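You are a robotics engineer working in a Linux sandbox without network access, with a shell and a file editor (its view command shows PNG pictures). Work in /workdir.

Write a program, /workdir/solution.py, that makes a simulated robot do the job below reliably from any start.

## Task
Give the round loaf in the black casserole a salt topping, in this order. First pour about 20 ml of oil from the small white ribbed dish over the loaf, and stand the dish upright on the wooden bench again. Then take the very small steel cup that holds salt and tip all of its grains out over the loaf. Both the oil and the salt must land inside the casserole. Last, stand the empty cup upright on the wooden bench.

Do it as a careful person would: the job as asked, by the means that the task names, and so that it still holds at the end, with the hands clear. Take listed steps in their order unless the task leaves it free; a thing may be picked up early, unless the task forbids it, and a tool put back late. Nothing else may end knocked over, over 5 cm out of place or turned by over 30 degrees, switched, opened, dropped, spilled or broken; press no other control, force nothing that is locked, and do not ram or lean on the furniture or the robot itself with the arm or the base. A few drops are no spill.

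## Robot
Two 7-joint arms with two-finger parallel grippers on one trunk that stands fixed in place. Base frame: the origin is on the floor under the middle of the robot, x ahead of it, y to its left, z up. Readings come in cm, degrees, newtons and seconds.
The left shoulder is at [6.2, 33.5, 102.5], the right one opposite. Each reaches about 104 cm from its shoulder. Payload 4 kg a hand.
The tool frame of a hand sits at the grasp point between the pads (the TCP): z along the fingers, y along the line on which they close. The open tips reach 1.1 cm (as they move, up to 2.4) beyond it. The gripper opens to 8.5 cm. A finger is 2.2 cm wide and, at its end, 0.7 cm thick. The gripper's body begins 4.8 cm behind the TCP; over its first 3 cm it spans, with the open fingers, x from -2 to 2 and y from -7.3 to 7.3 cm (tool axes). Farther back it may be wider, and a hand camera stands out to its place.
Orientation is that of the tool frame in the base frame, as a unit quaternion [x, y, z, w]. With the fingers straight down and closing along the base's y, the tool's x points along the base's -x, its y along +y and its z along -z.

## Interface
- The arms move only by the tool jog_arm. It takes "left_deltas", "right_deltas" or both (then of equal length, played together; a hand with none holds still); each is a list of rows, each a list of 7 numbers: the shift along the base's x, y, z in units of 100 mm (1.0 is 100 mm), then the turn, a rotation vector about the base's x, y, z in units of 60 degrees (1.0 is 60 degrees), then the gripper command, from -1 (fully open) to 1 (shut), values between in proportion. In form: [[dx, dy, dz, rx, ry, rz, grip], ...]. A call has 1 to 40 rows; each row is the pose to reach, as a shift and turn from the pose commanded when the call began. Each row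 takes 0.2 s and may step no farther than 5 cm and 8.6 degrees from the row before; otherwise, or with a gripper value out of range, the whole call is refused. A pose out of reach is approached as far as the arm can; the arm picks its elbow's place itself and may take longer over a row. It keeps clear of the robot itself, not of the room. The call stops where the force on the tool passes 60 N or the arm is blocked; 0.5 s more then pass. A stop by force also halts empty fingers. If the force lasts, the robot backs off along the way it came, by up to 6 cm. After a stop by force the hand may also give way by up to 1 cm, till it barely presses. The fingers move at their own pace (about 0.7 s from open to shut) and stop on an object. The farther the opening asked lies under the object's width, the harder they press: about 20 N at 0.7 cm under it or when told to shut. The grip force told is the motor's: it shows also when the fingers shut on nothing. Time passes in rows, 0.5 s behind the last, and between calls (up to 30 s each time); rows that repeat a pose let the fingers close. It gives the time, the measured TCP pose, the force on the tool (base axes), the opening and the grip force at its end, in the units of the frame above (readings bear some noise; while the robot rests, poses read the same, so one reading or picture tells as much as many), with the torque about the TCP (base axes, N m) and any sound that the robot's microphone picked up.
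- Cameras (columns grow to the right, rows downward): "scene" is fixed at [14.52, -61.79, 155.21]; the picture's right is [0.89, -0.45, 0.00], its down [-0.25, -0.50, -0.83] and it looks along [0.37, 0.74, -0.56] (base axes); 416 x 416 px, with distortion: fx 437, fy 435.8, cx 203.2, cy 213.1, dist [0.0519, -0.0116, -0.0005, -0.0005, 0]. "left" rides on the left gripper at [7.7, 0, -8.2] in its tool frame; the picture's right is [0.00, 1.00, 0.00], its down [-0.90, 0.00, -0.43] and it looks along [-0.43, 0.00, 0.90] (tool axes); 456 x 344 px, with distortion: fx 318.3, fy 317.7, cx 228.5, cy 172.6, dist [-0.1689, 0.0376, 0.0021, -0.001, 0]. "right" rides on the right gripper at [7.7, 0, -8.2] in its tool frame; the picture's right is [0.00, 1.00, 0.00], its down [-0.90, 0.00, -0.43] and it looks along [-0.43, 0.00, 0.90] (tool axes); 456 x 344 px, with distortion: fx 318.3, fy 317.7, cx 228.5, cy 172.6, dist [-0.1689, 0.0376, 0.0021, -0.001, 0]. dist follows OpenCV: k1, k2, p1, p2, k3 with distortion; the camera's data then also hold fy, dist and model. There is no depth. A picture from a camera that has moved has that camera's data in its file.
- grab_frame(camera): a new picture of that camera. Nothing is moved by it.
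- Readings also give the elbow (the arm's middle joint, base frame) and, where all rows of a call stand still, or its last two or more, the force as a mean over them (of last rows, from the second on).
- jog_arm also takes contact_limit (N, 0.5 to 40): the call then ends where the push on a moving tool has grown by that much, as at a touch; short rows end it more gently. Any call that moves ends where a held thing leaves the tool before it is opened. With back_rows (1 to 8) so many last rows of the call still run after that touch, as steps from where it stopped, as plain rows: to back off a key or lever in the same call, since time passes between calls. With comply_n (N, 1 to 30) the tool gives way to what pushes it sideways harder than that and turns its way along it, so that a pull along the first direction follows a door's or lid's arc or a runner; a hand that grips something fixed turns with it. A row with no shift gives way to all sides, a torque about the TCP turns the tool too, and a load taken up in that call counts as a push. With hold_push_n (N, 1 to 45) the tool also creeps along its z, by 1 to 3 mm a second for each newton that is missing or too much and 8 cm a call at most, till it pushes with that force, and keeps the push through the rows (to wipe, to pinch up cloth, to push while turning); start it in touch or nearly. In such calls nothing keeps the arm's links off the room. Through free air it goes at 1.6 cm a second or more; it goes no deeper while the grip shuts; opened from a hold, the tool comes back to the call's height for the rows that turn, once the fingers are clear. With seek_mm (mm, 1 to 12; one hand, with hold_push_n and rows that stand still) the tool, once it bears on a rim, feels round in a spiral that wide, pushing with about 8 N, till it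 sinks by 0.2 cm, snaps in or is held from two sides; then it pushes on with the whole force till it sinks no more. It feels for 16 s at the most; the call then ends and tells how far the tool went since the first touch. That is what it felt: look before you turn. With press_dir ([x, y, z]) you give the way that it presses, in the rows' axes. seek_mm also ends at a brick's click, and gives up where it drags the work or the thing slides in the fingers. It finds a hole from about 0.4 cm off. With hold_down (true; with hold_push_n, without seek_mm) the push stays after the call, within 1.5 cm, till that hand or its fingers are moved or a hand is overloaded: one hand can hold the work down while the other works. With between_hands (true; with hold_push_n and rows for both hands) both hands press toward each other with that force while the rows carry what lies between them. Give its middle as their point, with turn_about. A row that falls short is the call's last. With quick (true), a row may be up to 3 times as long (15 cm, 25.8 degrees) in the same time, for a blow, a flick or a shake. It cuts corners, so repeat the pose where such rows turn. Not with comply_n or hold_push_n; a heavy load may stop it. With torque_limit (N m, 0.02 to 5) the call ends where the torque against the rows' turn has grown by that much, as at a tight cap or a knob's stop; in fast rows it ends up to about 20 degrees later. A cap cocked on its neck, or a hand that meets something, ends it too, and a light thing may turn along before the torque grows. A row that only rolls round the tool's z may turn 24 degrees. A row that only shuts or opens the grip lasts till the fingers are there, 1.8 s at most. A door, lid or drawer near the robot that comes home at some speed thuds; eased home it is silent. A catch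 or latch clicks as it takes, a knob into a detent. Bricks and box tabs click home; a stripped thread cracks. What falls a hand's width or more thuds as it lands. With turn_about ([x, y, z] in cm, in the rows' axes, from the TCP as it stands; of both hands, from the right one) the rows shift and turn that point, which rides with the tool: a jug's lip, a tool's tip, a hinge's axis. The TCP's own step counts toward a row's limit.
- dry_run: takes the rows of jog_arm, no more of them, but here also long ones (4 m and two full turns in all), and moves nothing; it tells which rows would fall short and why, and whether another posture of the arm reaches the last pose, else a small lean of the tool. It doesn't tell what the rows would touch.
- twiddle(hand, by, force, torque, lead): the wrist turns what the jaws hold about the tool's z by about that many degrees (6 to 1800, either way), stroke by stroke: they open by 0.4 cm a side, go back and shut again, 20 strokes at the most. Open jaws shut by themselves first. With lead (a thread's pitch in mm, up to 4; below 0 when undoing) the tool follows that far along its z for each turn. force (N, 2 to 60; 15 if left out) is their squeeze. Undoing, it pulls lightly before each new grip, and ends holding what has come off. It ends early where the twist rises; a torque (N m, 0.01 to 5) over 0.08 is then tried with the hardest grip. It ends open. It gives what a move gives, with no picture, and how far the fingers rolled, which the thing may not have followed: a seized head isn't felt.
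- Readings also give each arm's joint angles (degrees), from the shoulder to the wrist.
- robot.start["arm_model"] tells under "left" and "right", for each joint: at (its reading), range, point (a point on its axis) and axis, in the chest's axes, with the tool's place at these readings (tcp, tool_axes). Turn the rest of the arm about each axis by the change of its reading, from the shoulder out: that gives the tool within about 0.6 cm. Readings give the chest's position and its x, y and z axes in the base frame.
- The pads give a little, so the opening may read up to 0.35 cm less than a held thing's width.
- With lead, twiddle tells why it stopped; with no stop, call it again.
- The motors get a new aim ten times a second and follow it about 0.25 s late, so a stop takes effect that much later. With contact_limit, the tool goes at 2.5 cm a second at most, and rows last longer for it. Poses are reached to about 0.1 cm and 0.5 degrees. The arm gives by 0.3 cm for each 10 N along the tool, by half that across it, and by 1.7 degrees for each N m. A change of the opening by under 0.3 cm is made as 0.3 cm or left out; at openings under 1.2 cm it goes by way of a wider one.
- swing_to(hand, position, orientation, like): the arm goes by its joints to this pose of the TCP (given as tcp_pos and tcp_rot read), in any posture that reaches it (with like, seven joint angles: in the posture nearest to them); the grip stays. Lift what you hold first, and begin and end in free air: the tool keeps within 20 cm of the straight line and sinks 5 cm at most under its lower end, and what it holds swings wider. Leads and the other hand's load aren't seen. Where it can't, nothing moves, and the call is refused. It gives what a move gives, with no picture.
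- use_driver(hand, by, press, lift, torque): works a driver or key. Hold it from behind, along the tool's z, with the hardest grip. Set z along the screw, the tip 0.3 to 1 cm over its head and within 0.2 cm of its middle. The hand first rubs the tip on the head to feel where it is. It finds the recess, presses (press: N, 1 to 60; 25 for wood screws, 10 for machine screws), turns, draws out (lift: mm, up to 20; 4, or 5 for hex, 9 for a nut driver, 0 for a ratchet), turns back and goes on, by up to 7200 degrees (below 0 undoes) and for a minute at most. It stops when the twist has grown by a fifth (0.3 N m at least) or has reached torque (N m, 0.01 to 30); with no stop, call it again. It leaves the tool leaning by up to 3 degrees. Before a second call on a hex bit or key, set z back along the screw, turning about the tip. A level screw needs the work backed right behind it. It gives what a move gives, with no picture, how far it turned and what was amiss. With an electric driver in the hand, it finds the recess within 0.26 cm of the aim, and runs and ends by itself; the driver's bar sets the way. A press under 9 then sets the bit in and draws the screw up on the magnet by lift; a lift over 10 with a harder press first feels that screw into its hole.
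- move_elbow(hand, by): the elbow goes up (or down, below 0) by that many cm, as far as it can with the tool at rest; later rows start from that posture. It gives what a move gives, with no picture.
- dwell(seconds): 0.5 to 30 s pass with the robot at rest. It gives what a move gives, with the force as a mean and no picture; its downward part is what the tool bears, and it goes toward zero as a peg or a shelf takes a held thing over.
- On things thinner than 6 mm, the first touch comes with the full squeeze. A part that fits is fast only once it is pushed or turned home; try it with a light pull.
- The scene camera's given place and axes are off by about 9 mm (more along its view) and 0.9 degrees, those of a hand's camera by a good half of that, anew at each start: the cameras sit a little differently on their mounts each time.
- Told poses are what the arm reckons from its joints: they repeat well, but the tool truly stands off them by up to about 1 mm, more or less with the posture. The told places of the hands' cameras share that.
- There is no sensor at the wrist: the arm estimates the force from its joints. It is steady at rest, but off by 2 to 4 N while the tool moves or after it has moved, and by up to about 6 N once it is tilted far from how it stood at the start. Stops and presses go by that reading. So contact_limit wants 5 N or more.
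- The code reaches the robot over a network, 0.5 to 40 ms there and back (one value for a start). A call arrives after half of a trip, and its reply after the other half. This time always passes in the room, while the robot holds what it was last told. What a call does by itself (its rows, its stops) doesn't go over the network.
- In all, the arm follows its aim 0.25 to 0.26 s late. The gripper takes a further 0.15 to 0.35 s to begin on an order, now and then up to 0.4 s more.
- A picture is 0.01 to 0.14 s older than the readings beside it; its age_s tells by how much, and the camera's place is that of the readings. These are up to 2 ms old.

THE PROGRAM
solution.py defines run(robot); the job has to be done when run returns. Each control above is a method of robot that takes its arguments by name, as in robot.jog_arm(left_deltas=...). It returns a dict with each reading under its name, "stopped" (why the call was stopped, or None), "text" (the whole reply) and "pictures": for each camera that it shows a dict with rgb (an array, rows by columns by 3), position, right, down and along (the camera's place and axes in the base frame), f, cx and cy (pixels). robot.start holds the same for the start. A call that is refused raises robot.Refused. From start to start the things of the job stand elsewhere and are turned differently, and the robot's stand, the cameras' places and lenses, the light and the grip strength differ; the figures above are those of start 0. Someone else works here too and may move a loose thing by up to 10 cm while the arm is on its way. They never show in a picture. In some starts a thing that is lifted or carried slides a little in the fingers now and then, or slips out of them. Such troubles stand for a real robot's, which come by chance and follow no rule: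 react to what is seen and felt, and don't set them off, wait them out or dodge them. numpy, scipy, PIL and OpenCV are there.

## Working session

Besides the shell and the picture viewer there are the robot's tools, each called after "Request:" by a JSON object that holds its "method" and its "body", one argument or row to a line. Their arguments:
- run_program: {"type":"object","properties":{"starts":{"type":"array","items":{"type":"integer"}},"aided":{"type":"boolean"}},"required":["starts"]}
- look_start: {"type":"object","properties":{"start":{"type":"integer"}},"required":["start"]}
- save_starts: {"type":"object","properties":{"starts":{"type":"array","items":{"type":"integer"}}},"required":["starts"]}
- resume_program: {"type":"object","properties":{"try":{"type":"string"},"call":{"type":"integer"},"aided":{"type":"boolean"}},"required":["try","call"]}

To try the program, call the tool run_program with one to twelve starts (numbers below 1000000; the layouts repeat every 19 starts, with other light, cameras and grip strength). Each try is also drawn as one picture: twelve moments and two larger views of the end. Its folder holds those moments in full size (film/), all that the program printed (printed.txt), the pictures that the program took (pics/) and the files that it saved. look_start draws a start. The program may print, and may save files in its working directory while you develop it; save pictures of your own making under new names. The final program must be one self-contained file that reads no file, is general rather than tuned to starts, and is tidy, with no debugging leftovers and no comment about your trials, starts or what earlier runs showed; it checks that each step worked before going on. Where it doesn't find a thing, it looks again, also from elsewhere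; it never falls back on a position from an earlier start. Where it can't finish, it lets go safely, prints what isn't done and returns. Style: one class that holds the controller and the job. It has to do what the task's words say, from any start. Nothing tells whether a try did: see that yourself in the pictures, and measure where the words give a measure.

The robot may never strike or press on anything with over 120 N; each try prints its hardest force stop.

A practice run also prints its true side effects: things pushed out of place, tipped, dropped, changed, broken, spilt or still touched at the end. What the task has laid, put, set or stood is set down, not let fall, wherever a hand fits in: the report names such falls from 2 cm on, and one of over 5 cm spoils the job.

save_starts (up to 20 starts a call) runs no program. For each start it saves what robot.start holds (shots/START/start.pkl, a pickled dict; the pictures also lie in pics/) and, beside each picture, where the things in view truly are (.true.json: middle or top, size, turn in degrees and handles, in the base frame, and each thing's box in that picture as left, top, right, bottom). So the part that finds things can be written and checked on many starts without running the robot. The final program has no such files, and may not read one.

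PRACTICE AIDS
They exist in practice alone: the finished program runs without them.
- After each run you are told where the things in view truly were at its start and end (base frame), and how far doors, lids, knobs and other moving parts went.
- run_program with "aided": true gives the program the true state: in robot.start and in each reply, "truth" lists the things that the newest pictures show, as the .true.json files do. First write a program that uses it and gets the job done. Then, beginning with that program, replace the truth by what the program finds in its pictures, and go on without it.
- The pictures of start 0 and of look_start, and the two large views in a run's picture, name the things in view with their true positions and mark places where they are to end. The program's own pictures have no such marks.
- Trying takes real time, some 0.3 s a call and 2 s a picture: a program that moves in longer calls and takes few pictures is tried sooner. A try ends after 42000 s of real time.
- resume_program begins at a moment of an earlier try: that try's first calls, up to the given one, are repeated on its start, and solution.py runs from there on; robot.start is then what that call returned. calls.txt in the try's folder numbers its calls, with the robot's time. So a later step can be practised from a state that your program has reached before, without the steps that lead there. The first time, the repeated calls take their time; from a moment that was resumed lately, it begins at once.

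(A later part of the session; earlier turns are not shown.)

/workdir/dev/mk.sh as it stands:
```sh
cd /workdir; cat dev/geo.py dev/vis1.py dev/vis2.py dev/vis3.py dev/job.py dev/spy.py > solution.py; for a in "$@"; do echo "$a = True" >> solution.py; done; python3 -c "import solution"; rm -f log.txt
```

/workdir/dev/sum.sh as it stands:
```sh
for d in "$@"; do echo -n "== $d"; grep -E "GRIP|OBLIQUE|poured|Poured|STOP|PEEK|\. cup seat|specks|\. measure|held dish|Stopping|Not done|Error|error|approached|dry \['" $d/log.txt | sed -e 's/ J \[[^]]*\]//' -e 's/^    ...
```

```bash
cd /workdir && sh dev/sum.sh runs/024_* | grep -v "^==" | cut -c1-330; sh dev/mk.sh OBLIQUE
```

```text
salt cup [49.94 26.36 89.92] 0 az -9 side -1 room 2.24 w 0.8 force 20.0; cup seat 0.98 0.08 5.17; cup seat 0.95 0.49 11.94; cup seat 0.91 0.46 18.83; cup seat 0.91 0.39 19.05; specks 0.05; Not done: pour the oil; stand the dish on the bench; 
salt cup [40.58 31.03 89.86] 0 az -9 side -1 room 5.59 w 0.72 force 34.9; cup seat 1.0 0.07 1.38; cup seat 0.98 0.23 9.26; cup seat 0.86 0.31 5.8; cup seat 1.0 0.08 4.81; specks 0.04; Not done: pour the oil; stand the dish on the bench; 
salt cup [41.93 24.41 89.9 ] 0 az -24 side -1 room 4.71 w 0.8 force 35.9; cup seat 1.0 0.15 2.39; cup seat 1.0 0.38 5.55; cup seat 0.99 0.53 13.18; cup seat 0.94 0.44 14.94; specks 0.08; Not done: pour the oil; stand the dish on the bench; 
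salt cup [45.61 31.05 89.83] 0 az -24 side -1 room 3.81 w 0.77 force 44.0; cup seat 0.98 0.1 2.52; cup seat 0.94 0.57 12.51; cup seat 0.91 0.57 16.6; cup seat 0.95 0.38 16.78; specks 0.09; Not done: pour the oil; stand the dish on the bench; 
salt cup [46.44 26.02 90.01] 0 az -24 side -1 room 3.17 w 0.72 force 37.2; cup seat 1.0 0.25 2.98; cup seat 0.98 0.53 6.75; cup seat 0.91 0.57 13.81; cup seat 1.0 0.25 12.85; specks 0.05; Not done: pour the oil; stand the dish on the bench; 
salt cup [49.66 32.49 89.83] 0 az -24 side -1 room 2.94 w 0.8 force 30.6; cup seat 1.0 0.06 1.86; cup seat 0.99 0.32 6.55; cup seat 0.96 0.27 10.75; cup seat 0.99 0.19 11.7; specks 0.05; Not done: pour the oil; stand the dish on the bench; 
```

Request:
{"method": "run_program", "body": {
  "starts": [100,101,102,103,104,105,106,107,108,109,110,111]
}}

```text
start 100: the program ran to its end; ended at 261 s after 136 calls; force stops 0; side effects: none; picture: runs/025_start100/film.png
truly, at the start (base frame, cm): oil dish middle [49.5, -24.8, 89.3], turned 97.0 degrees; casserole middle [62.0, 7.0, 92.6], turned 0.0 degrees; timber bench top [68.0, -55.0, 87.0], turned -90.0 degrees; steel measuring cup middle [58.1, 24.6, 88.5], turned 179.0 degrees; jar lid middle [55.4, 42.0, 102.7], turned -90.0 degrees; wide starter jar middle [55.4, 42.0, 95.2], turned -90.0 degrees; cream mug middle [66.0, 40.4, 102.5], turned 100.0 degrees
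truly, at the end (base frame, cm): oil dish middle [49.5, -24.9, 89.3], turned 98.0 degrees; casserole middle [62.0, 7.0, 92.6], turned 0.0 degrees; timber bench top [68.0, -55.0, 87.0], turned -90.0 degrees; steel measuring cup middle [58.0, 24.4, 88.5], turned 174.0 degrees; jar lid middle [55.4, 42.0, 102.7], turned -90.0 degrees; wide starter jar middle [55.4, 42.0, 95.2], turned -90.0 degrees; cream mug middle [66.0, 40.4, 102.5], turned 100.0 degrees; salt jar lid middle [61.7, -47.0, 94.7], turned -90.0 degrees; salt jar middle [61.7, -47.0, 91.1], turned -90.0 degrees; small ribbed bowl lid middle [68.6, 36.9, 96.9], turned -90.0 degrees
OBLIQUE [68.8, 68.5]
Poured 18.9 ml of oil; the dish stands on the bench.
OBLIQUE [50.0, 49.8]
The salt is tipped out; the empty cup stands on the bench.
Done.

start 101: the program ran to its end; ended at 364 s after 206 calls; force stops 0; side effects: none; picture: runs/025_start101/film.png
truly, at the start (base frame, cm): oil dish middle [53.7, -16.2, 89.3], turned 116.0 degrees; casserole middle [52.0, 7.0, 92.6], turned 0.0 degrees; steel measuring cup middle [42.7, 31.0, 88.5], turned -137.0 degrees; jar lid middle [45.4, 42.0, 102.7], turned -90.0 degrees; cream mug middle [56.0, 40.4, 102.5], turned 100.0 degrees; sourdough loaf middle [51.9, 7.0, 91.0]; process poster board middle [74.7, 0.6, 123.0], turned -90.0 degrees; wide starter jar middle [45.4, 42.0, 95.2], turned -90.0 degrees; small ribbed bowl lid middle [58.6, 36.9, 96.9], turned -90.0 degrees; recipe sign middle [71.6, -32.7, 104.0], turned -90.0 degrees
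truly, at the end (base frame, cm): oil dish middle [53.7, -16.3, 89.3], turned 118.0 degrees; casserole middle [52.0, 7.0, 92.6], turned 0.0 degrees; timber bench top [58.0, -55.0, 87.0], turned -90.0 degrees; steel measuring cup middle [42.2, 30.1, 88.5], turned -144.0 degrees; jar lid middle [45.4, 42.0, 102.7], turned -90.0 degrees; cream mug middle [56.0, 40.4, 102.5], turned 100.0 degrees; wide starter jar middle [45.4, 42.0, 95.2], turned -90.0 degrees; small ribbed bowl lid middle [58.6, 36.9, 96.9], turned -90.0 degrees; small ribbed bowl middle [58.6, 36.9, 92.2], turned -90.0 degrees; salt jar lid middle [51.7, -47.0, 94.7], turned -90.0 degrees; sourdough loaf middle [51.9, 7.0, 91.0]; salt jar middle [51.7, -47.0, 91.1], turned -90.0 degrees; recipe sign middle [71.6, -32.7, 104.0], turned -90.0 degrees; flour tub lid middle [52.6, -74.2, 104.7], turned -95.0 degrees
OBLIQUE []
Poured 19.7 ml of oil; the dish stands on the bench.
OBLIQUE []
Stopping: the cup couldn't be emptied
Not done: tip out the salt; stand the cup on the bench

start 102: the program ran to its end; ended at 95 s after 55 calls; force stops 0; side effects: none; picture: runs/025_start102/film.png
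truly, at the start (base frame, cm): oil dish middle [66.5, -24.2, 89.3], turned 135.0 degrees; casserole middle [62.0, 12.0, 92.6], turned 0.0 degrees; timber bench top [68.0, -50.0, 87.0], turned -90.0 degrees; steel measuring cup middle [55.7, 31.8, 88.5], turned 111.0 degrees; jar lid middle [55.4, 47.0, 102.7], turned -90.0 degrees; sourdough loaf middle [61.9, 12.0, 91.0]
truly, at the end (base frame, cm): oil dish middle [66.3, -24.2, 89.3], turned 133.0 degrees; casserole middle [62.0, 12.0, 92.6], turned 0.0 degrees; timber bench top [68.0, -50.0, 87.0], turned -90.0 degrees; steel measuring cup middle [55.7, 31.8, 88.5], turned 111.0 degrees; recipe sign middle [81.6, -27.7, 104.0], turned -90.0 degrees; salt jar lid middle [61.7, -42.0, 94.7], turned -90.0 degrees; jar lid middle [55.4, 47.0, 102.7], turned -90.0 degrees; salt jar middle [61.7, -42.0, 91.1], turned -90.0 degrees; process poster board middle [84.7, 5.6, 123.0], turned -90.0 degrees; wide starter jar middle [55.4, 47.0, 95.2], turned -90.0 degrees; thermometer box flap middle [90.5, -46.1, 104.1], turned to -0.0 degrees (shut 0.0, open 170.0); sourdough loaf middle [61.9, 12.0, 91.0]; cream mug middle [66.0, 45.4, 102.5], turned 100.0 degrees; thermometer box middle [90.9, -46.0, 95.5], turned -77.0 degrees; small ribbed bowl lid middle [68.6, 41.9, 96.9], turned -90.0 degrees
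truly, parts that move: thermometer box flap turns from 0 (shut) to 170 (open) degrees: -0 at the start, -0 to -0 on the way, -0 at the end
OBLIQUE [59.0, 58.4]
Stopping: the hand was held up on its way (None)
Not done: pour the oil; stand the dish on the bench; tip out the salt; stand the cup on the bench

start 103: the program ran to its end; ended at 378 s after 221 calls; force stops 0; side effects: none; picture: runs/025_start103/film.png
truly, at the start (base frame, cm): oil dish middle [47.8, -18.9, 89.3], turned -61.0 degrees; casserole middle [57.0, 7.0, 92.6], turned 0.0 degrees; timber bench top [63.0, -55.0, 87.0], turned -90.0 degrees; steel measuring cup middle [43.2, 30.5, 88.5], turned 85.0 degrees; jar lid middle [50.4, 42.0, 102.7], turned -90.0 degrees; sourdough loaf middle [56.9, 7.0, 91.0]; cream mug middle [61.0, 40.4, 102.5], turned 100.0 degrees; wide starter jar middle [50.4, 42.0, 95.2], turned -90.0 degrees; process poster board middle [79.7, 0.6, 123.0], turned -90.0 degrees
truly, at the end (base frame, cm): oil dish middle [48.4, -18.9, 89.3], turned -65.0 degrees; casserole middle [57.0, 7.0, 92.6], turned 0.0 degrees; timber bench top [63.0, -55.0, 87.0], turned -90.0 degrees; steel measuring cup middle [43.3, 30.1, 88.5], turned 82.0 degrees; jar lid middle [50.4, 42.0, 102.7], turned -90.0 degrees; wide starter jar middle [50.4, 42.0, 95.2], turned -90.0 degrees; cream mug middle [61.0, 40.4, 102.5], turned 100.0 degrees; salt jar lid middle [56.7, -47.0, 94.7], turned -90.0 degrees; small sieve middle [50.7, -71.6, 106.5], turned -149.0 degrees; small ribbed bowl lid middle [63.6, 36.9, 96.9], turned -90.0 degrees; salt jar middle [56.7, -47.0, 91.1], turned -90.0 degrees; red box lid middle [62.5, -71.9, 109.5], turned -95.0 degrees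; small ribbed bowl middle [63.6, 36.9, 92.2], turned -90.0 degrees; flour tub lid middle [57.6, -74.2, 104.7], turned -95.0 degrees
OBLIQUE [61.7, 62.3]
Poured 17.0 ml of oil; the dish stands on the bench.
OBLIQUE [45.7]
The salt is tipped out; the empty cup stands on the bench.
Done.

start 104: the program ran to its end; ended at 381 s after 222 calls; force stops 0; side effects: none; picture: runs/025_start104/film.png
truly, at the start (base frame, cm): oil dish middle [46.9, -30.5, 89.3], turned -110.0 degrees; casserole middle [57.0, 7.0, 92.6], turned 0.0 degrees; steel measuring cup middle [46.4, 26.0, 88.5], turned -11.0 degrees; jar lid middle [50.4, 42.0, 102.7], turned -90.0 degrees; sourdough loaf middle [56.9, 7.0, 91.0]; cream mug middle [61.0, 40.4, 102.5], turned 100.0 degrees; wide starter jar middle [50.4, 42.0, 95.2], turned -90.0 degrees; small ribbed bowl lid middle [63.6, 36.9, 96.9], turned -90.0 degrees; process poster board middle [79.7, 0.6, 123.0], turned -90.0 degrees
truly, at the end (base frame, cm): oil dish middle [47.3, -30.5, 89.3], turned -114.0 degrees; casserole middle [57.0, 7.0, 92.6], turned 0.0 degrees; steel measuring cup middle [44.8, 31.0, 88.5], turned -18.0 degrees; jar lid middle [50.4, 42.0, 102.7], turned -90.0 degrees; wide starter jar middle [50.4, 42.0, 95.2], turned -90.0 degrees; cream mug middle [61.0, 40.4, 102.5], turned 100.0 degrees; salt jar lid middle [56.7, -47.0, 94.7], turned -90.0 degrees; small ribbed bowl lid middle [63.6, 36.9, 96.9], turned -90.0 degrees; salt jar middle [56.7, -47.0, 91.1], turned -90.0 degrees; small ribbed bowl middle [63.6, 36.9, 92.2], turned -90.0 degrees; flour tub lid middle [57.6, -74.2, 104.7], turned -95.0 degrees
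OBLIQUE [58.1, 57.3]
Poured 19.8 ml of oil; the dish stands on the bench.
OBLIQUE [38.5, 38.6]
The salt is tipped out; the empty cup stands on the bench.
Done.

start 105: the program ran to its end; ended at 312 s after 180 calls; force stops 0; side effects: none; picture: runs/025_start105/film.png
truly, at the start (base frame, cm): oil dish middle [42.7, -10.2, 89.3], turned 78.0 degrees; casserole middle [52.0, 12.0, 92.6], turned 0.0 degrees; steel measuring cup middle [38.6, 30.7, 88.5], turned -95.0 degrees; jar lid middle [45.4, 47.0, 102.7], turned -90.0 degrees; process poster board middle [74.7, 5.6, 123.0], turned -90.0 degrees; sourdough loaf middle [51.9, 12.0, 91.0]; cream mug middle [56.0, 45.4, 102.5], turned 100.0 degrees; wide starter jar middle [45.4, 47.0, 95.2], turned -90.0 degrees; recipe sign middle [71.6, -27.7, 104.0], turned -90.0 degrees; small ribbed bowl lid middle [58.6, 41.9, 96.9], turned -90.0 degrees
truly, at the end (base frame, cm): oil dish middle [42.9, -10.2, 89.3], turned 73.0 degrees; casserole middle [52.0, 12.0, 92.6], turned 0.0 degrees; timber bench top [58.0, -50.0, 87.0], turned -90.0 degrees; steel measuring cup middle [38.4, 30.2, 88.5], turned -101.0 degrees; jar lid middle [45.4, 47.0, 102.7], turned -90.0 degrees; cream mug middle [56.0, 45.4, 102.5], turned 100.0 degrees; small sieve middle [45.7, -66.6, 106.5], turned -149.0 degrees; wide starter jar middle [45.4, 47.0, 95.2], turned -90.0 degrees; salt jar lid middle [51.7, -42.0, 94.7], turned -90.0 degrees; small ribbed bowl lid middle [58.6, 41.9, 96.9], turned -90.0 degrees; salt jar middle [51.7, -42.0, 91.1], turned -90.0 degrees; flour tub lid middle [52.6, -69.2, 104.7], turned -95.0 degrees; small ribbed bowl middle [58.6, 41.9, 92.2], turned -90.0 degrees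; recipe sign middle [71.6, -27.7, 104.0], turned -90.0 degrees; flour tub middle [52.6, -69.2, 95.9], turned -95.0 degrees
OBLIQUE [80.2, 79.6]
Poured 19.7 ml of oil; the dish stands on the bench.
OBLIQUE [59.9, 59.2]
The salt is tipped out; the empty cup stands on the bench.
Done.

start 106: the program ran to its end; ended at 223 s after 124 calls; force stops 0; side effects: none; picture: runs/025_start106/film.png
truly, at the start (base frame, cm): oil dish middle [60.6, -25.1, 89.3], turned -148.0 degrees; casserole middle [57.0, 7.0, 92.6], turned 0.0 degrees; timber bench top [63.0, -55.0, 87.0], turned -90.0 degrees; steel measuring cup middle [50.4, 26.2, 88.5], turned 39.0 degrees; jar lid middle [50.4, 42.0, 102.7], turned -90.0 degrees; sourdough loaf middle [56.9, 7.0, 91.0]; cream mug middle [61.0, 40.4, 102.5], turned 100.0 degrees; wide starter jar middle [50.4, 42.0, 95.2], turned -90.0 degrees; small ribbed bowl lid middle [63.6, 36.9, 96.9], turned -90.0 degrees; process poster board middle [79.7, 0.6, 123.0], turned -90.0 degrees
truly, at the end (base frame, cm): oil dish middle [60.7, -25.1, 89.3], turned -150.0 degrees; casserole middle [57.0, 7.0, 92.6], turned 0.0 degrees; timber bench top [63.0, -55.0, 87.0], turned -90.0 degrees; steel measuring cup middle [50.4, 26.0, 88.5], turned 40.0 degrees; jar lid middle [50.4, 42.0, 102.7], turned -90.0 degrees; wide starter jar middle [50.4, 42.0, 95.2], turned -90.0 degrees; cream mug middle [61.0, 40.4, 102.5], turned 100.0 degrees; salt jar lid middle [56.7, -47.0, 94.7], turned -90.0 degrees; small ribbed bowl lid middle [63.6, 36.9, 96.9], turned -90.0 degrees; salt jar middle [56.7, -47.0, 91.1], turned -90.0 degrees; small ribbed bowl middle [63.6, 36.9, 92.2], turned -90.0 degrees; flour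 tub lid middle [57.6, -74.2, 104.7], turned -95.0 degrees
truly, parts that move: thermometer box flap turns from 0 (shut) to 170 (open) degrees: -0 at the start, -0 to -0 on the way, -0 at the end
OBLIQUE [56.2]
Poured 19.0 ml of oil; the dish stands on the bench.
OBLIQUE [37.4]
The salt is tipped out; the empty cup stands on the bench.
Done.

start 107: the program ran to its end; ended at 234 s after 132 calls; force stops 0; side effects: none; picture: runs/025_start107/film.png
truly, at the start (base frame, cm): oil dish middle [57.7, -32.5, 89.3], turned -161.0 degrees; casserole middle [52.0, 7.0, 92.6], turned 0.0 degrees; timber bench top [58.0, -55.0, 87.0], turned -90.0 degrees; steel measuring cup middle [44.0, 30.1, 88.5], turned 78.0 degrees; jar lid middle [45.4, 42.0, 102.7], turned -90.0 degrees; cream mug middle [56.0, 40.4, 102.5], turned 100.0 degrees; sourdough loaf middle [51.9, 7.0, 91.0]; wide starter jar middle [45.4, 42.0, 95.2], turned -90.0 degrees; process poster board middle [74.7, 0.6, 123.0], turned -90.0 degrees; small ribbed bowl lid middle [58.6, 36.9, 96.9], turned -90.0 degrees; recipe sign middle [71.6, -32.7, 104.0], turned -90.0 degrees; small ribbed bowl middle [58.6, 36.9, 92.2], turned -90.0 degrees
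truly, at the end (base frame, cm): oil dish middle [57.8, -32.5, 89.3], turned -153.0 degrees; casserole middle [52.0, 7.0, 92.6], turned 0.0 degrees; timber bench top [58.0, -55.0, 87.0], turned -90.0 degrees; steel measuring cup middle [43.9, 29.9, 88.5], turned 79.0 degrees; jar lid middle [45.4, 42.0, 102.7], turned -90.0 degrees; cream mug middle [56.0, 40.4, 102.5], turned 100.0 degrees; wide starter jar middle [45.4, 42.0, 95.2], turned -90.0 degrees; salt jar lid middle [51.7, -47.0, 94.7], turned -90.0 degrees; small sieve middle [45.7, -71.6, 106.5], turned -149.0 degrees; small ribbed bowl lid middle [58.6, 36.9, 96.9], turned -90.0 degrees; salt jar middle [51.7, -47.0, 91.1], turned -90.0 degrees; small ribbed bowl middle [58.6, 36.9, 92.2], turned -90.0 degrees; red box lid middle [57.5, -71.9, 109.5], turned -95.0 degrees; flour tub lid middle [52.6, -74.2, 104.7], turned -95.0 degrees; small bran box middle [57.5, -71.9, 107.4], turned -95.0 degrees
OBLIQUE [75.7, 75.1]
Poured 18.7 ml of oil; the dish stands on the bench.
OBLIQUE [58.2, 58.6]
The salt is tipped out; the empty cup stands on the bench.
Done.

start 108: the program ran to its end; ended at 245 s after 136 calls; force stops 0; side effects: none; picture: runs/025_start108/film.png
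truly, at the start (base frame, cm): oil dish middle [60.3, -7.9, 89.3], turned -53.0 degrees; casserole middle [57.0, 12.0, 92.6], turned 0.0 degrees; timber bench top [63.0, -50.0, 87.0], turned -90.0 degrees; steel measuring cup middle [49.6, 32.5, 88.5], turned 57.0 degrees; jar lid middle [50.4, 47.0, 102.7], turned -90.0 degrees; wide starter jar middle [50.4, 47.0, 95.2], turned -90.0 degrees; sourdough loaf middle [56.9, 12.0, 91.0]; cream mug middle [61.0, 45.4, 102.5], turned 100.0 degrees
truly, at the end (base frame, cm): oil dish middle [60.2, -8.0, 89.3], turned -51.0 degrees; casserole middle [57.0, 12.0, 92.6], turned 0.0 degrees; timber bench top [63.0, -50.0, 87.0], turned -90.0 degrees; steel measuring cup middle [49.4, 32.1, 88.5], turned 60.0 degrees; jar lid middle [50.4, 47.0, 102.7], turned -90.0 degrees; wide starter jar middle [50.4, 47.0, 95.2], turned -90.0 degrees; small sieve middle [50.7, -66.6, 106.5], turned -149.0 degrees; cream mug middle [61.0, 45.4, 102.5], turned 100.0 degrees; salt jar lid middle [56.7, -42.0, 94.7], turned -90.0 degrees; small ribbed bowl lid middle [63.6, 41.9, 96.9], turned -90.0 degrees; salt jar middle [56.7, -42.0, 91.1], turned -90.0 degrees; red box lid middle [62.5, -66.9, 109.5], turned -95.0 degrees; flour tub lid middle [57.6, -69.2, 104.7], turned -95.0 degrees; small bran box middle [62.5, -66.9, 107.4], turned -95.0 degrees; small ribbed bowl middle [63.6, 41.9, 92.2], turned -90.0 degrees
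truly, parts that move: thermometer box flap turns from 0 (shut) to 170 (open) degrees: -0 at the start, -0 to -0 on the way, -0 at the end
OBLIQUE [73.1, 73.3]
Poured 20.1 ml of oil; the dish stands on the bench.
OBLIQUE [52.2, 52.6]
The salt is tipped out; the empty cup stands on the bench.
Done.

start 109: the program ran to its end; ended at 242 s after 132 calls; force stops 0; side effects: none; picture: runs/025_start109/film.png
truly, at the start (base frame, cm): oil dish middle [60.6, -29.9, 89.3], turned 116.0 degrees; casserole middle [62.0, 2.0, 92.6], turned 0.0 degrees; timber bench top [68.0, -60.0, 87.0], turned -90.0 degrees; steel measuring cup middle [61.4, 19.3, 88.5], turned 22.0 degrees; jar lid middle [55.4, 37.0, 102.7], turned -90.0 degrees; wide starter jar middle [55.4, 37.0, 95.2], turned -90.0 degrees; cream mug middle [66.0, 35.4, 102.5], turned 100.0 degrees; sourdough loaf middle [61.9, 2.0, 91.0]
truly, at the end (base frame, cm): oil dish middle [61.0, -30.0, 89.3], turned 116.0 degrees; casserole middle [62.0, 2.0, 92.6], turned 0.0 degrees; timber bench top [68.0, -60.0, 87.0], turned -90.0 degrees; steel measuring cup middle [61.1, 19.1, 88.5], turned 18.0 degrees; jar lid middle [55.4, 37.0, 102.7], turned -90.0 degrees; wide starter jar middle [55.4, 37.0, 95.2], turned -90.0 degrees; cream mug middle [66.0, 35.4, 102.5], turned 100.0 degrees; salt jar lid middle [61.7, -52.0, 94.7], turned -90.0 degrees; salt jar middle [61.7, -52.0, 91.1], turned -90.0 degrees; small ribbed bowl lid middle [68.6, 31.9, 96.9], turned -90.0 degrees
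truly, parts that move: thermometer box flap turns from 0 (shut) to 170 (open) degrees: -0 at the start, -0 to -0 on the way, -0 at the end
OBLIQUE [75.3, 75.7]
Poured 17.3 ml of oil; the dish stands on the bench.
OBLIQUE [57.6, 57.9]
The salt is tipped out; the empty cup stands on the bench.
Done.

start 110: the program ran to its end; ended at 400 s after 226 calls; force stops 0; side effects: none; picture: runs/025_start110/film.png
truly, at the start (base frame, cm): oil dish middle [47.7, -20.2, 89.3], turned -180.0 degrees; casserole middle [57.0, 7.0, 92.6], turned 0.0 degrees; steel measuring cup middle [42.2, 26.5, 88.5], turned -4.0 degrees; jar lid middle [50.4, 42.0, 102.7], turned -90.0 degrees; sourdough loaf middle [56.9, 7.0, 91.0]; cream mug middle [61.0, 40.4, 102.5], turned 100.0 degrees; wide starter jar middle [50.4, 42.0, 95.2], turned -90.0 degrees
truly, at the end (base frame, cm): oil dish middle [47.7, -20.2, 89.3], turned -180.0 degrees; casserole middle [57.0, 7.0, 92.6], turned 0.0 degrees; steel measuring cup middle [41.8, 25.0, 88.5], turned -6.0 degrees; jar lid middle [50.4, 42.0, 102.7], turned -90.0 degrees; wide starter jar middle [50.4, 42.0, 95.2], turned -90.0 degrees; cream mug middle [61.0, 40.4, 102.5], turned 100.0 degrees; small ribbed bowl lid middle [63.6, 36.9, 96.9], turned -90.0 degrees; sourdough loaf middle [56.9, 7.0, 91.0]; small ribbed bowl middle [63.6, 36.9, 92.2], turned -90.0 degrees; salt jar lid middle [56.7, -47.0, 94.7], turned -90.0 degrees; salt jar middle [56.7, -47.0, 91.1], turned -90.0 degrees; flour tub lid middle [57.6, -74.2, 104.7], turned -95.0 degrees
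OBLIQUE [73.7, 71.7]
Poured 19.9 ml of oil; the dish stands on the bench.
OBLIQUE [54.1, 51.2]
Stopping: the cup couldn't be emptied
Not done: tip out the salt; stand the cup on the bench

start 111: the program ran to its end; ended at 238 s after 132 calls; force stops 0; side effects: none; picture: runs/025_start111/film.png
truly, at the start (base frame, cm): oil dish middle [55.1, -7.3, 89.3], turned -94.0 degrees; casserole middle [57.0, 12.0, 92.6], turned 0.0 degrees; timber bench top [63.0, -50.0, 87.0], turned -90.0 degrees; steel measuring cup middle [45.0, 35.0, 88.5], turned 113.0 degrees; jar lid middle [50.4, 47.0, 102.7], turned -90.0 degrees; sourdough loaf middle [56.9, 12.0, 91.0]; wide starter jar middle [50.4, 47.0, 95.2], turned -90.0 degrees; cream mug middle [61.0, 45.4, 102.5], turned 100.0 degrees
truly, at the end (base frame, cm): oil dish middle [55.3, -7.3, 89.3], turned -96.0 degrees; casserole middle [57.0, 12.0, 92.6], turned 0.0 degrees; timber bench top [63.0, -50.0, 87.0], turned -90.0 degrees; steel measuring cup middle [45.0, 34.9, 88.5], turned 113.0 degrees; jar lid middle [50.4, 47.0, 102.7], turned -90.0 degrees; wide starter jar middle [50.4, 47.0, 95.2], turned -90.0 degrees; small sieve middle [50.7, -66.6, 106.5], turned -149.0 degrees; cream mug middle [61.0, 45.4, 102.5], turned 100.0 degrees; salt jar lid middle [56.7, -42.0, 94.7], turned -90.0 degrees; small ribbed bowl lid middle [63.6, 41.9, 96.9], turned -90.0 degrees; salt jar middle [56.7, -42.0, 91.1], turned -90.0 degrees; red box lid middle [62.5, -66.9, 109.5], turned -95.0 degrees; flour tub lid middle [57.6, -69.2, 104.7], turned -95.0 degrees; small bran box middle [62.5, -66.9, 107.4], turned -95.0 degrees; small ribbed bowl middle [63.6, 41.9, 92.2], turned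 -90.0 degrees
OBLIQUE [79.8, 79.4]
Poured 20.5 ml of oil; the dish stands on the bench.
OBLIQUE [59.7, 59.3]
The salt is tipped out; the empty cup stands on the bench.
Done.
```

```bash
cd /workdir; sh dev/sum.sh runs/025_start10{1,3,4,5} runs/025_start110 runs/025_start109 | sed -e 's/STOP stopped in row [0-9]* ([a-z ]*): the force[^;]*/TOUCH/g' -e 's/cup seat/cs/g' | cut -c1-620; tail -16 runs/025_start102/log.txt | cut -c1-260
```

```text
== runs/025_start101specks 0.39; OBLIQUE []; 
oil dish [ 53.75 -16.2 91.66] 74.2 az 15 side -1 room 3.07 w 0.72 force 35.5; measure 0.96 0.77 74.08; seat 0.96 0.79 [ 2.19 -0.95 -0.13]; seat 0.98 0.88 [ 2.28 -3.5 -0.01]; seat 1.0 0.9 [ 2.29 -3.62 -0.1 ]; poured 33.79 14.23; poured 35.22 19.65; measure 0.93 0.86 55.06; Poured 19.7 ml of oil; the dish stands on the bench.; OBLIQUE []; specks 0.37; 
salt cup [42.8 30.98 89.91] 0 az -24 side -1 room 3.1 w 0.81 force 35.9; cs 1.0 0.27 5.07; cs 0.98 0.65 9.27; cs 0.85 0.7 6.33; cs 1.0 0.35 7.36; specks 0.16; specks 0.2; 
salt cup [42.63 30.66 89.92] 0 az -24 side -1 room 3.45 w 0.72 force 36.3; cs 1.0 0.23 2.83; cs 1.0 0.6 6.3; cs 0.86 0.66 3.46; cs 1.0 0.35 8.09; specks 0.15; specks 0.17; 
salt cup [42.52 30.45 89.9 ] 0 az -24 side -1 room 3.69 w 0.75 force 35.9; cs 1.0 0.22 2.82; cs 1.0 0.64 6.97; cs 0.82 0.71 10.73; cs 1.0 0.31 12.39; specks 0.16; Stopping: the cup couldn't be emptied; Not done: tip out the salt; stand the cup on the bench; 
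== runs/025_start103specks 0.25; OBLIQUE [61.7, 62.3]; 
oil dish [ 47.88 -18.97 91.61] 61.2 az 15 side -1 room 13.7 w 0.7 force 32.1; measure 0.89 0.78 61.51; seat 0.97 0.78 [ 2.28 -0.87 -0.1 ]; seat 0.97 0.82 [ 2.28 -1.32 -0.1 ]; seat 1.0 0.72 [ 2.28 -3.85 -0.06]; poured 38.71 0; measure 1.0 0.69 46.19; 
oil dish [ 47.98 -19. 91.61] 46.3 az 15 side -1 room 13.63 w 0.7 force 31.9; measure 0.91 0.67 46.45; seat 0.94 0.66 [ 2.24 -1.08 -0.12]; seat 0.97 0.82 [ 2.27 -0.76 -0.12]; seat 1.0 0.73 [ 2.26 -1.2 -0.12]; poured 38.43 0; 107 t=186.6 r n=12 [48.49, -23.1, 92.33] w 0.64 TOUCH; measure 1.0 0.71 44.74; Poured 17.0 ml of oil; the dish stands on the bench.; OBLIQUE [45.7]; specks 0.59; 
salt cup [43.29 30.53 89.8 ] 0 az -24 side -1 room 6.9 w 0.77 force 31.8; cs 1.0 0.29 3.08; cs 0.98 0.42 5.56; cs 0.86 0.63 7.89; cs 1.0 0.4 14.37; specks 0.35; specks 0.56; 
salt cup [43.27 30.36 89.75] 0 az -24 side -1 room 7.03 w 0.8 force 31.9; cs 1.0 0.28 2.98; cs 0.96 0.36 5.08; cs 0.89 0.63 10.02; cs 1.0 0.39 14.51; specks 0.04; 
== runs/025_start104specks 0.4; OBLIQUE [58.1, 57.3]; 
oil dish [ 47.11 -30.43 91.63] 57.9 az 15 side -1 room 4.35 w 0.79 force 22.0; measure 1.0 0.65 58.22; seat 0.97 0.67 [2.51 0.29 0.01]; seat 0.97 0.8 [ 2.42 -0.32 0.01]; seat 1.0 0.86 [ 2.32 -2.36 0.07]; poured 40.16 18.14; poured 40.56 19.8; 61 t=120.5 r n=12 [47.62, -34.65, 92.31] w 0.64 TOUCH; measure 0.96 0.78 41.17; Poured 19.8 ml of oil; the dish stands on the bench.; OBLIQUE [38.5, 38.6]; specks 0.48; 
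salt cup [46.47 26. 89.92] 0 az -24 side -1 room 3.15 w 0.77 force 21.6; cs 1.0 0.73 5.16; cs 1.0 0.81 6.33; specks 0.53; specks 0.47; specks 0.53; 
salt cup [46.25 25.68 89.92] 0 az -24 side -1 room 3.08 w 0.73 force 21.4; cs 1.0 0.23 2.75; cs 1.0 0.54 7.0; cs 1.0 0.43 14.77; cs 1.0 0.18 15.61; specks 0.65; specks 0.46; specks 0.66; 
salt cup [44.85 31.3 89.92] 0 az -24 side -1 room 5.01 w 0.77 force 21.6; cs 1.0 0.2 2.91; cs 0.98 0.53 6.7; cs 0.91 0.57 4.54; cs 1.0 0.36 8.56; specks 0.07; 
== runs/025_start105specks 0.6; OBLIQUE [80.2, 79.6]; 
oil dish [ 42.8 -10.14 91.59] 80.9 az 15 side -1 room 11.13 w 0.77 force 42.7; measure 0.94 0.85 81.04; seat 0.92 0.83 [ 2.29 0.38 -0.1 ]; seat 0.95 0.87 [ 2.32 0.25 -0.09]; seat 1.0 0.8 [ 2.31 0.72 -0.07]; poured 31.96 13.36; poured 33.55 19.72; 61 t=109.2 r n=12 [43.33, -14.37, 92.53] w 0.71 TOUCH; measure 0.91 0.76 58.89; Poured 19.7 ml of oil; the dish stands on the bench.; OBLIQUE [59.9, 59.2]; specks 0.6; 
salt cup [38.65 30.85 89.91] 0 az 84 side 1 room 5.52 w 0.83 force 42.5; cs 0.97 0.19 1.59; cs 0.97 0.53 7.24; cs 0.94 0.6 5.9; cs 1.0 0.26 4.45; specks 0.25; specks 0.56; 
salt cup [38.51 30.86 89.96] 0 az -9 side -1 room 2.12 w 0.8 force 43.3; cs 1.0 0.31 2.56; cs 0.98 0.59 8.37; cs 0.88 0.67 10.11; cs 1.0 0.51 7.78; specks 0.05; 
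== runs/025_start110specks 0.34; OBLIQUE [73.7, 71.7]; 
oil dish [ 47.85 -20.16 91.65] 73.7 az 15 side -1 room 12.32 w 0.76 force 37.7; measure 1.0 0.66 73.18; seat 0.96 0.8 [ 2.17 0.88 -0.1 ]; seat 0.96 0.89 [ 2.16 0.94 -0.1 ]; seat 1.0 0.77 [ 2.09 0.95 -0.05]; poured 34.65 14.98; poured 35.85 19.91; measure 1.0 0.73 53.14; Poured 19.9 ml of oil; the dish stands on the bench.; OBLIQUE [54.1, 51.2]; specks 0.43; 
salt cup [42.31 26.51 89.88] 0 az -24 side -1 room 5.13 w 0.84 force 37.4; cs 1.0 0.39 3.24; cs 0.98 0.48 7.72; cs 0.82 0.55 3.42; cs 1.0 0.47 4.65; specks 0.39; specks 0.53; 
salt cup [42.17 26.05 89.85] 0 az -24 side -1 room 4.89 w 0.84 force 38.2; cs 1.0 0.37 3.22; cs 0.98 0.51 6.96; cs 0.83 0.57 3.65; cs 1.0 0.41 4.86; specks 0.15; specks 0.17; 
salt cup [41.94 25.66 89.89] 0 az -24 side -1 room 4.52 w 0.84 force 37.9; cs 1.0 0.41 3.29; cs 0.98 0.54 7.38; cs 0.86 0.54 1.87; cs 1.0 0.48 4.59; specks 0.16; Stopping: the cup couldn't be emptied; Not done: tip out the salt; stand the cup on the bench; 
== runs/025_start109specks 0.5; OBLIQUE [75.3, 75.7]; 
oil dish [ 60.72 -29.92 91.63] 75.3 az 15 side -1 room 4.5 w 0.7 force 32.0; measure 1.0 0.92 74.8; seat 0.98 0.94 [ 2.11 -1.39 -0.12]; seat 0.98 0.95 [ 2.38 -5.23 0.1 ]; seat 1.0 0.91 [ 2.39 -5. 0.11]; poured 33.42 15.36; poured 34.42 0; measure 0.95 0.94 57.52; Poured 17.3 ml of oil; the dish stands on the bench.; OBLIQUE [57.6, 57.9]; specks 0.61; 
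salt cup [61.49 19.21 90.05] 0 az -69 side -1 room 1.83 w 0.8 force 31.8; cs 0.98 0.12 1.13; cs 1.0 0.56 7.69; cs 0.89 0.61 6.75; cs 0.92 0.27 6.83; specks 0.04; 
42 dry []
43 t=71.3 r n=9 [58.34, 19.17, 112.91] w 0.76 J [ 51  58 -10   1  25  99 -25  29  -6 125]   ['row 7 (row 7: joint 4 at its end (1 is at the shoulder); short by 0.8 cm and 0.0 degrees)'] 
44 t=72.0 r n=3 [58.31, 19.4, 112.89] w 0.76 J [ 51  58 -10   1  25  99 -25  29  -6 125]   ['row 1 (row 1: joint 4 at its end (1 is at the shoulder); short by 0.6 cm and 0.0 degrees)'] 
Stopping: the hand was held up on its way (None)
45 dry []
46 t=73.0 r n=2 [58.26, 19.34, 113.01] w 0.76 J [ 51  58 -10   1  25  99 -25  29  -6 125]    
47 t=79.1 r n=28 [64.87, -20.18, 113.05] w 0.76 J [  5  23 -13  68   9  65  -3  22 -32 141]    
48 t=81.3 r n=8 [64.85, -20.17, 103.75] w 0.76 J [  5  25 -12  82  11  49  -5  24 -32 141]    
49 t=82.8 r n=5 [64.85, -20.25, 97.81] w 0.76 J [  5  28 -12  89  12  39  -6  25 -32 140]    
50 t=85.8 r n=12 [64.88, -20.16, 93.78] w 0.76 J [  7  30 -10  93  13  32  -8  27 -31 139]    
51 t=88.7 r n=12 [64.83, -20.1, 91.86] w 0.76 J [  7  32  -9  95  14  29  -9  28 -31 138]    
52 t=90.2 r n=3 [64.81, -20.13, 91.86] w 3.4 J [  7  32  -9  95  14  30  -8  28 -31 138]    
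53 t=91.8 r n=5 [64.91, -20.24, 97.84] w 3.4 J [  1  28 -15  89  10  39  -5  26 -33 140]    
54 t=93.3 r n=5 [64.85, -20.3, 103.77] w 3.4 J [  1  25 -16  82   8  48  -3  24 -33 141]    
55 t=95.5 r n=8 [64.89, -20.16, 113.05] w 3.4 J [  2  23 -17  68   8  65  -2  22 -33 141]    
Not done: pour the oil; stand the dish on the bench; tip out the salt; stand the cup on the bench
```

```bash
cd /workdir && ls dev && cat dev/mk.sh && wc -l dev/geo.py dev/vis1.py dev/vis2.py dev/vis3.py dev/job.py dev/spy.py && ls runs | tail -15
```

```text
base.py
cal0.npy
cam.py
dv.py
e1.py
e10.py
e11.py
e2.py
e3.py
e4.py
e5.py
e6.py
e7.py
e8.py
e9.py
geo.py
job.py
mk.sh
old
ps.py
sheet.py
sheet0.png
sheet1.png
sheet2.png
sheet3.png
sheet4.png
slips.py
spy.py
sum.sh
summ.py
t1.py
t10.py
t11.py
t12.py
t13.py
t14.py
t15.py
t16.py
t17.py
t18.py
t19.py
t2.py
t20.py
t21.py
t22.py
t23.py
t24.py
t25.py
t26.py
t27.py
t3.py
t4.py
t5.py
t6.py
t7.py
t8.py
t9.py
truths.py
v.png
v2.png
vis1.py
vis2.py
vis3.py
cd /workdir; cat dev/geo.py dev/vis1.py dev/vis2.py dev/vis3.py dev/job.py dev/spy.py > solution.py; for a in "$@"; do echo "$a = True" >> solution.py; done; python3 -c "import solution"; rm -f log.txt
  197 dev/geo.py
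   72 dev/vis1.py
   89 dev/vis2.py
  147 dev/vis3.py
  591 dev/job.py
   67 dev/spy.py
 1163 total
024_start23
024_start28
024_start32
025_start100
025_start101
025_start102
025_start103
025_start104
025_start105
025_start106
025_start107
025_start108
025_start109
025_start110
025_start111
```

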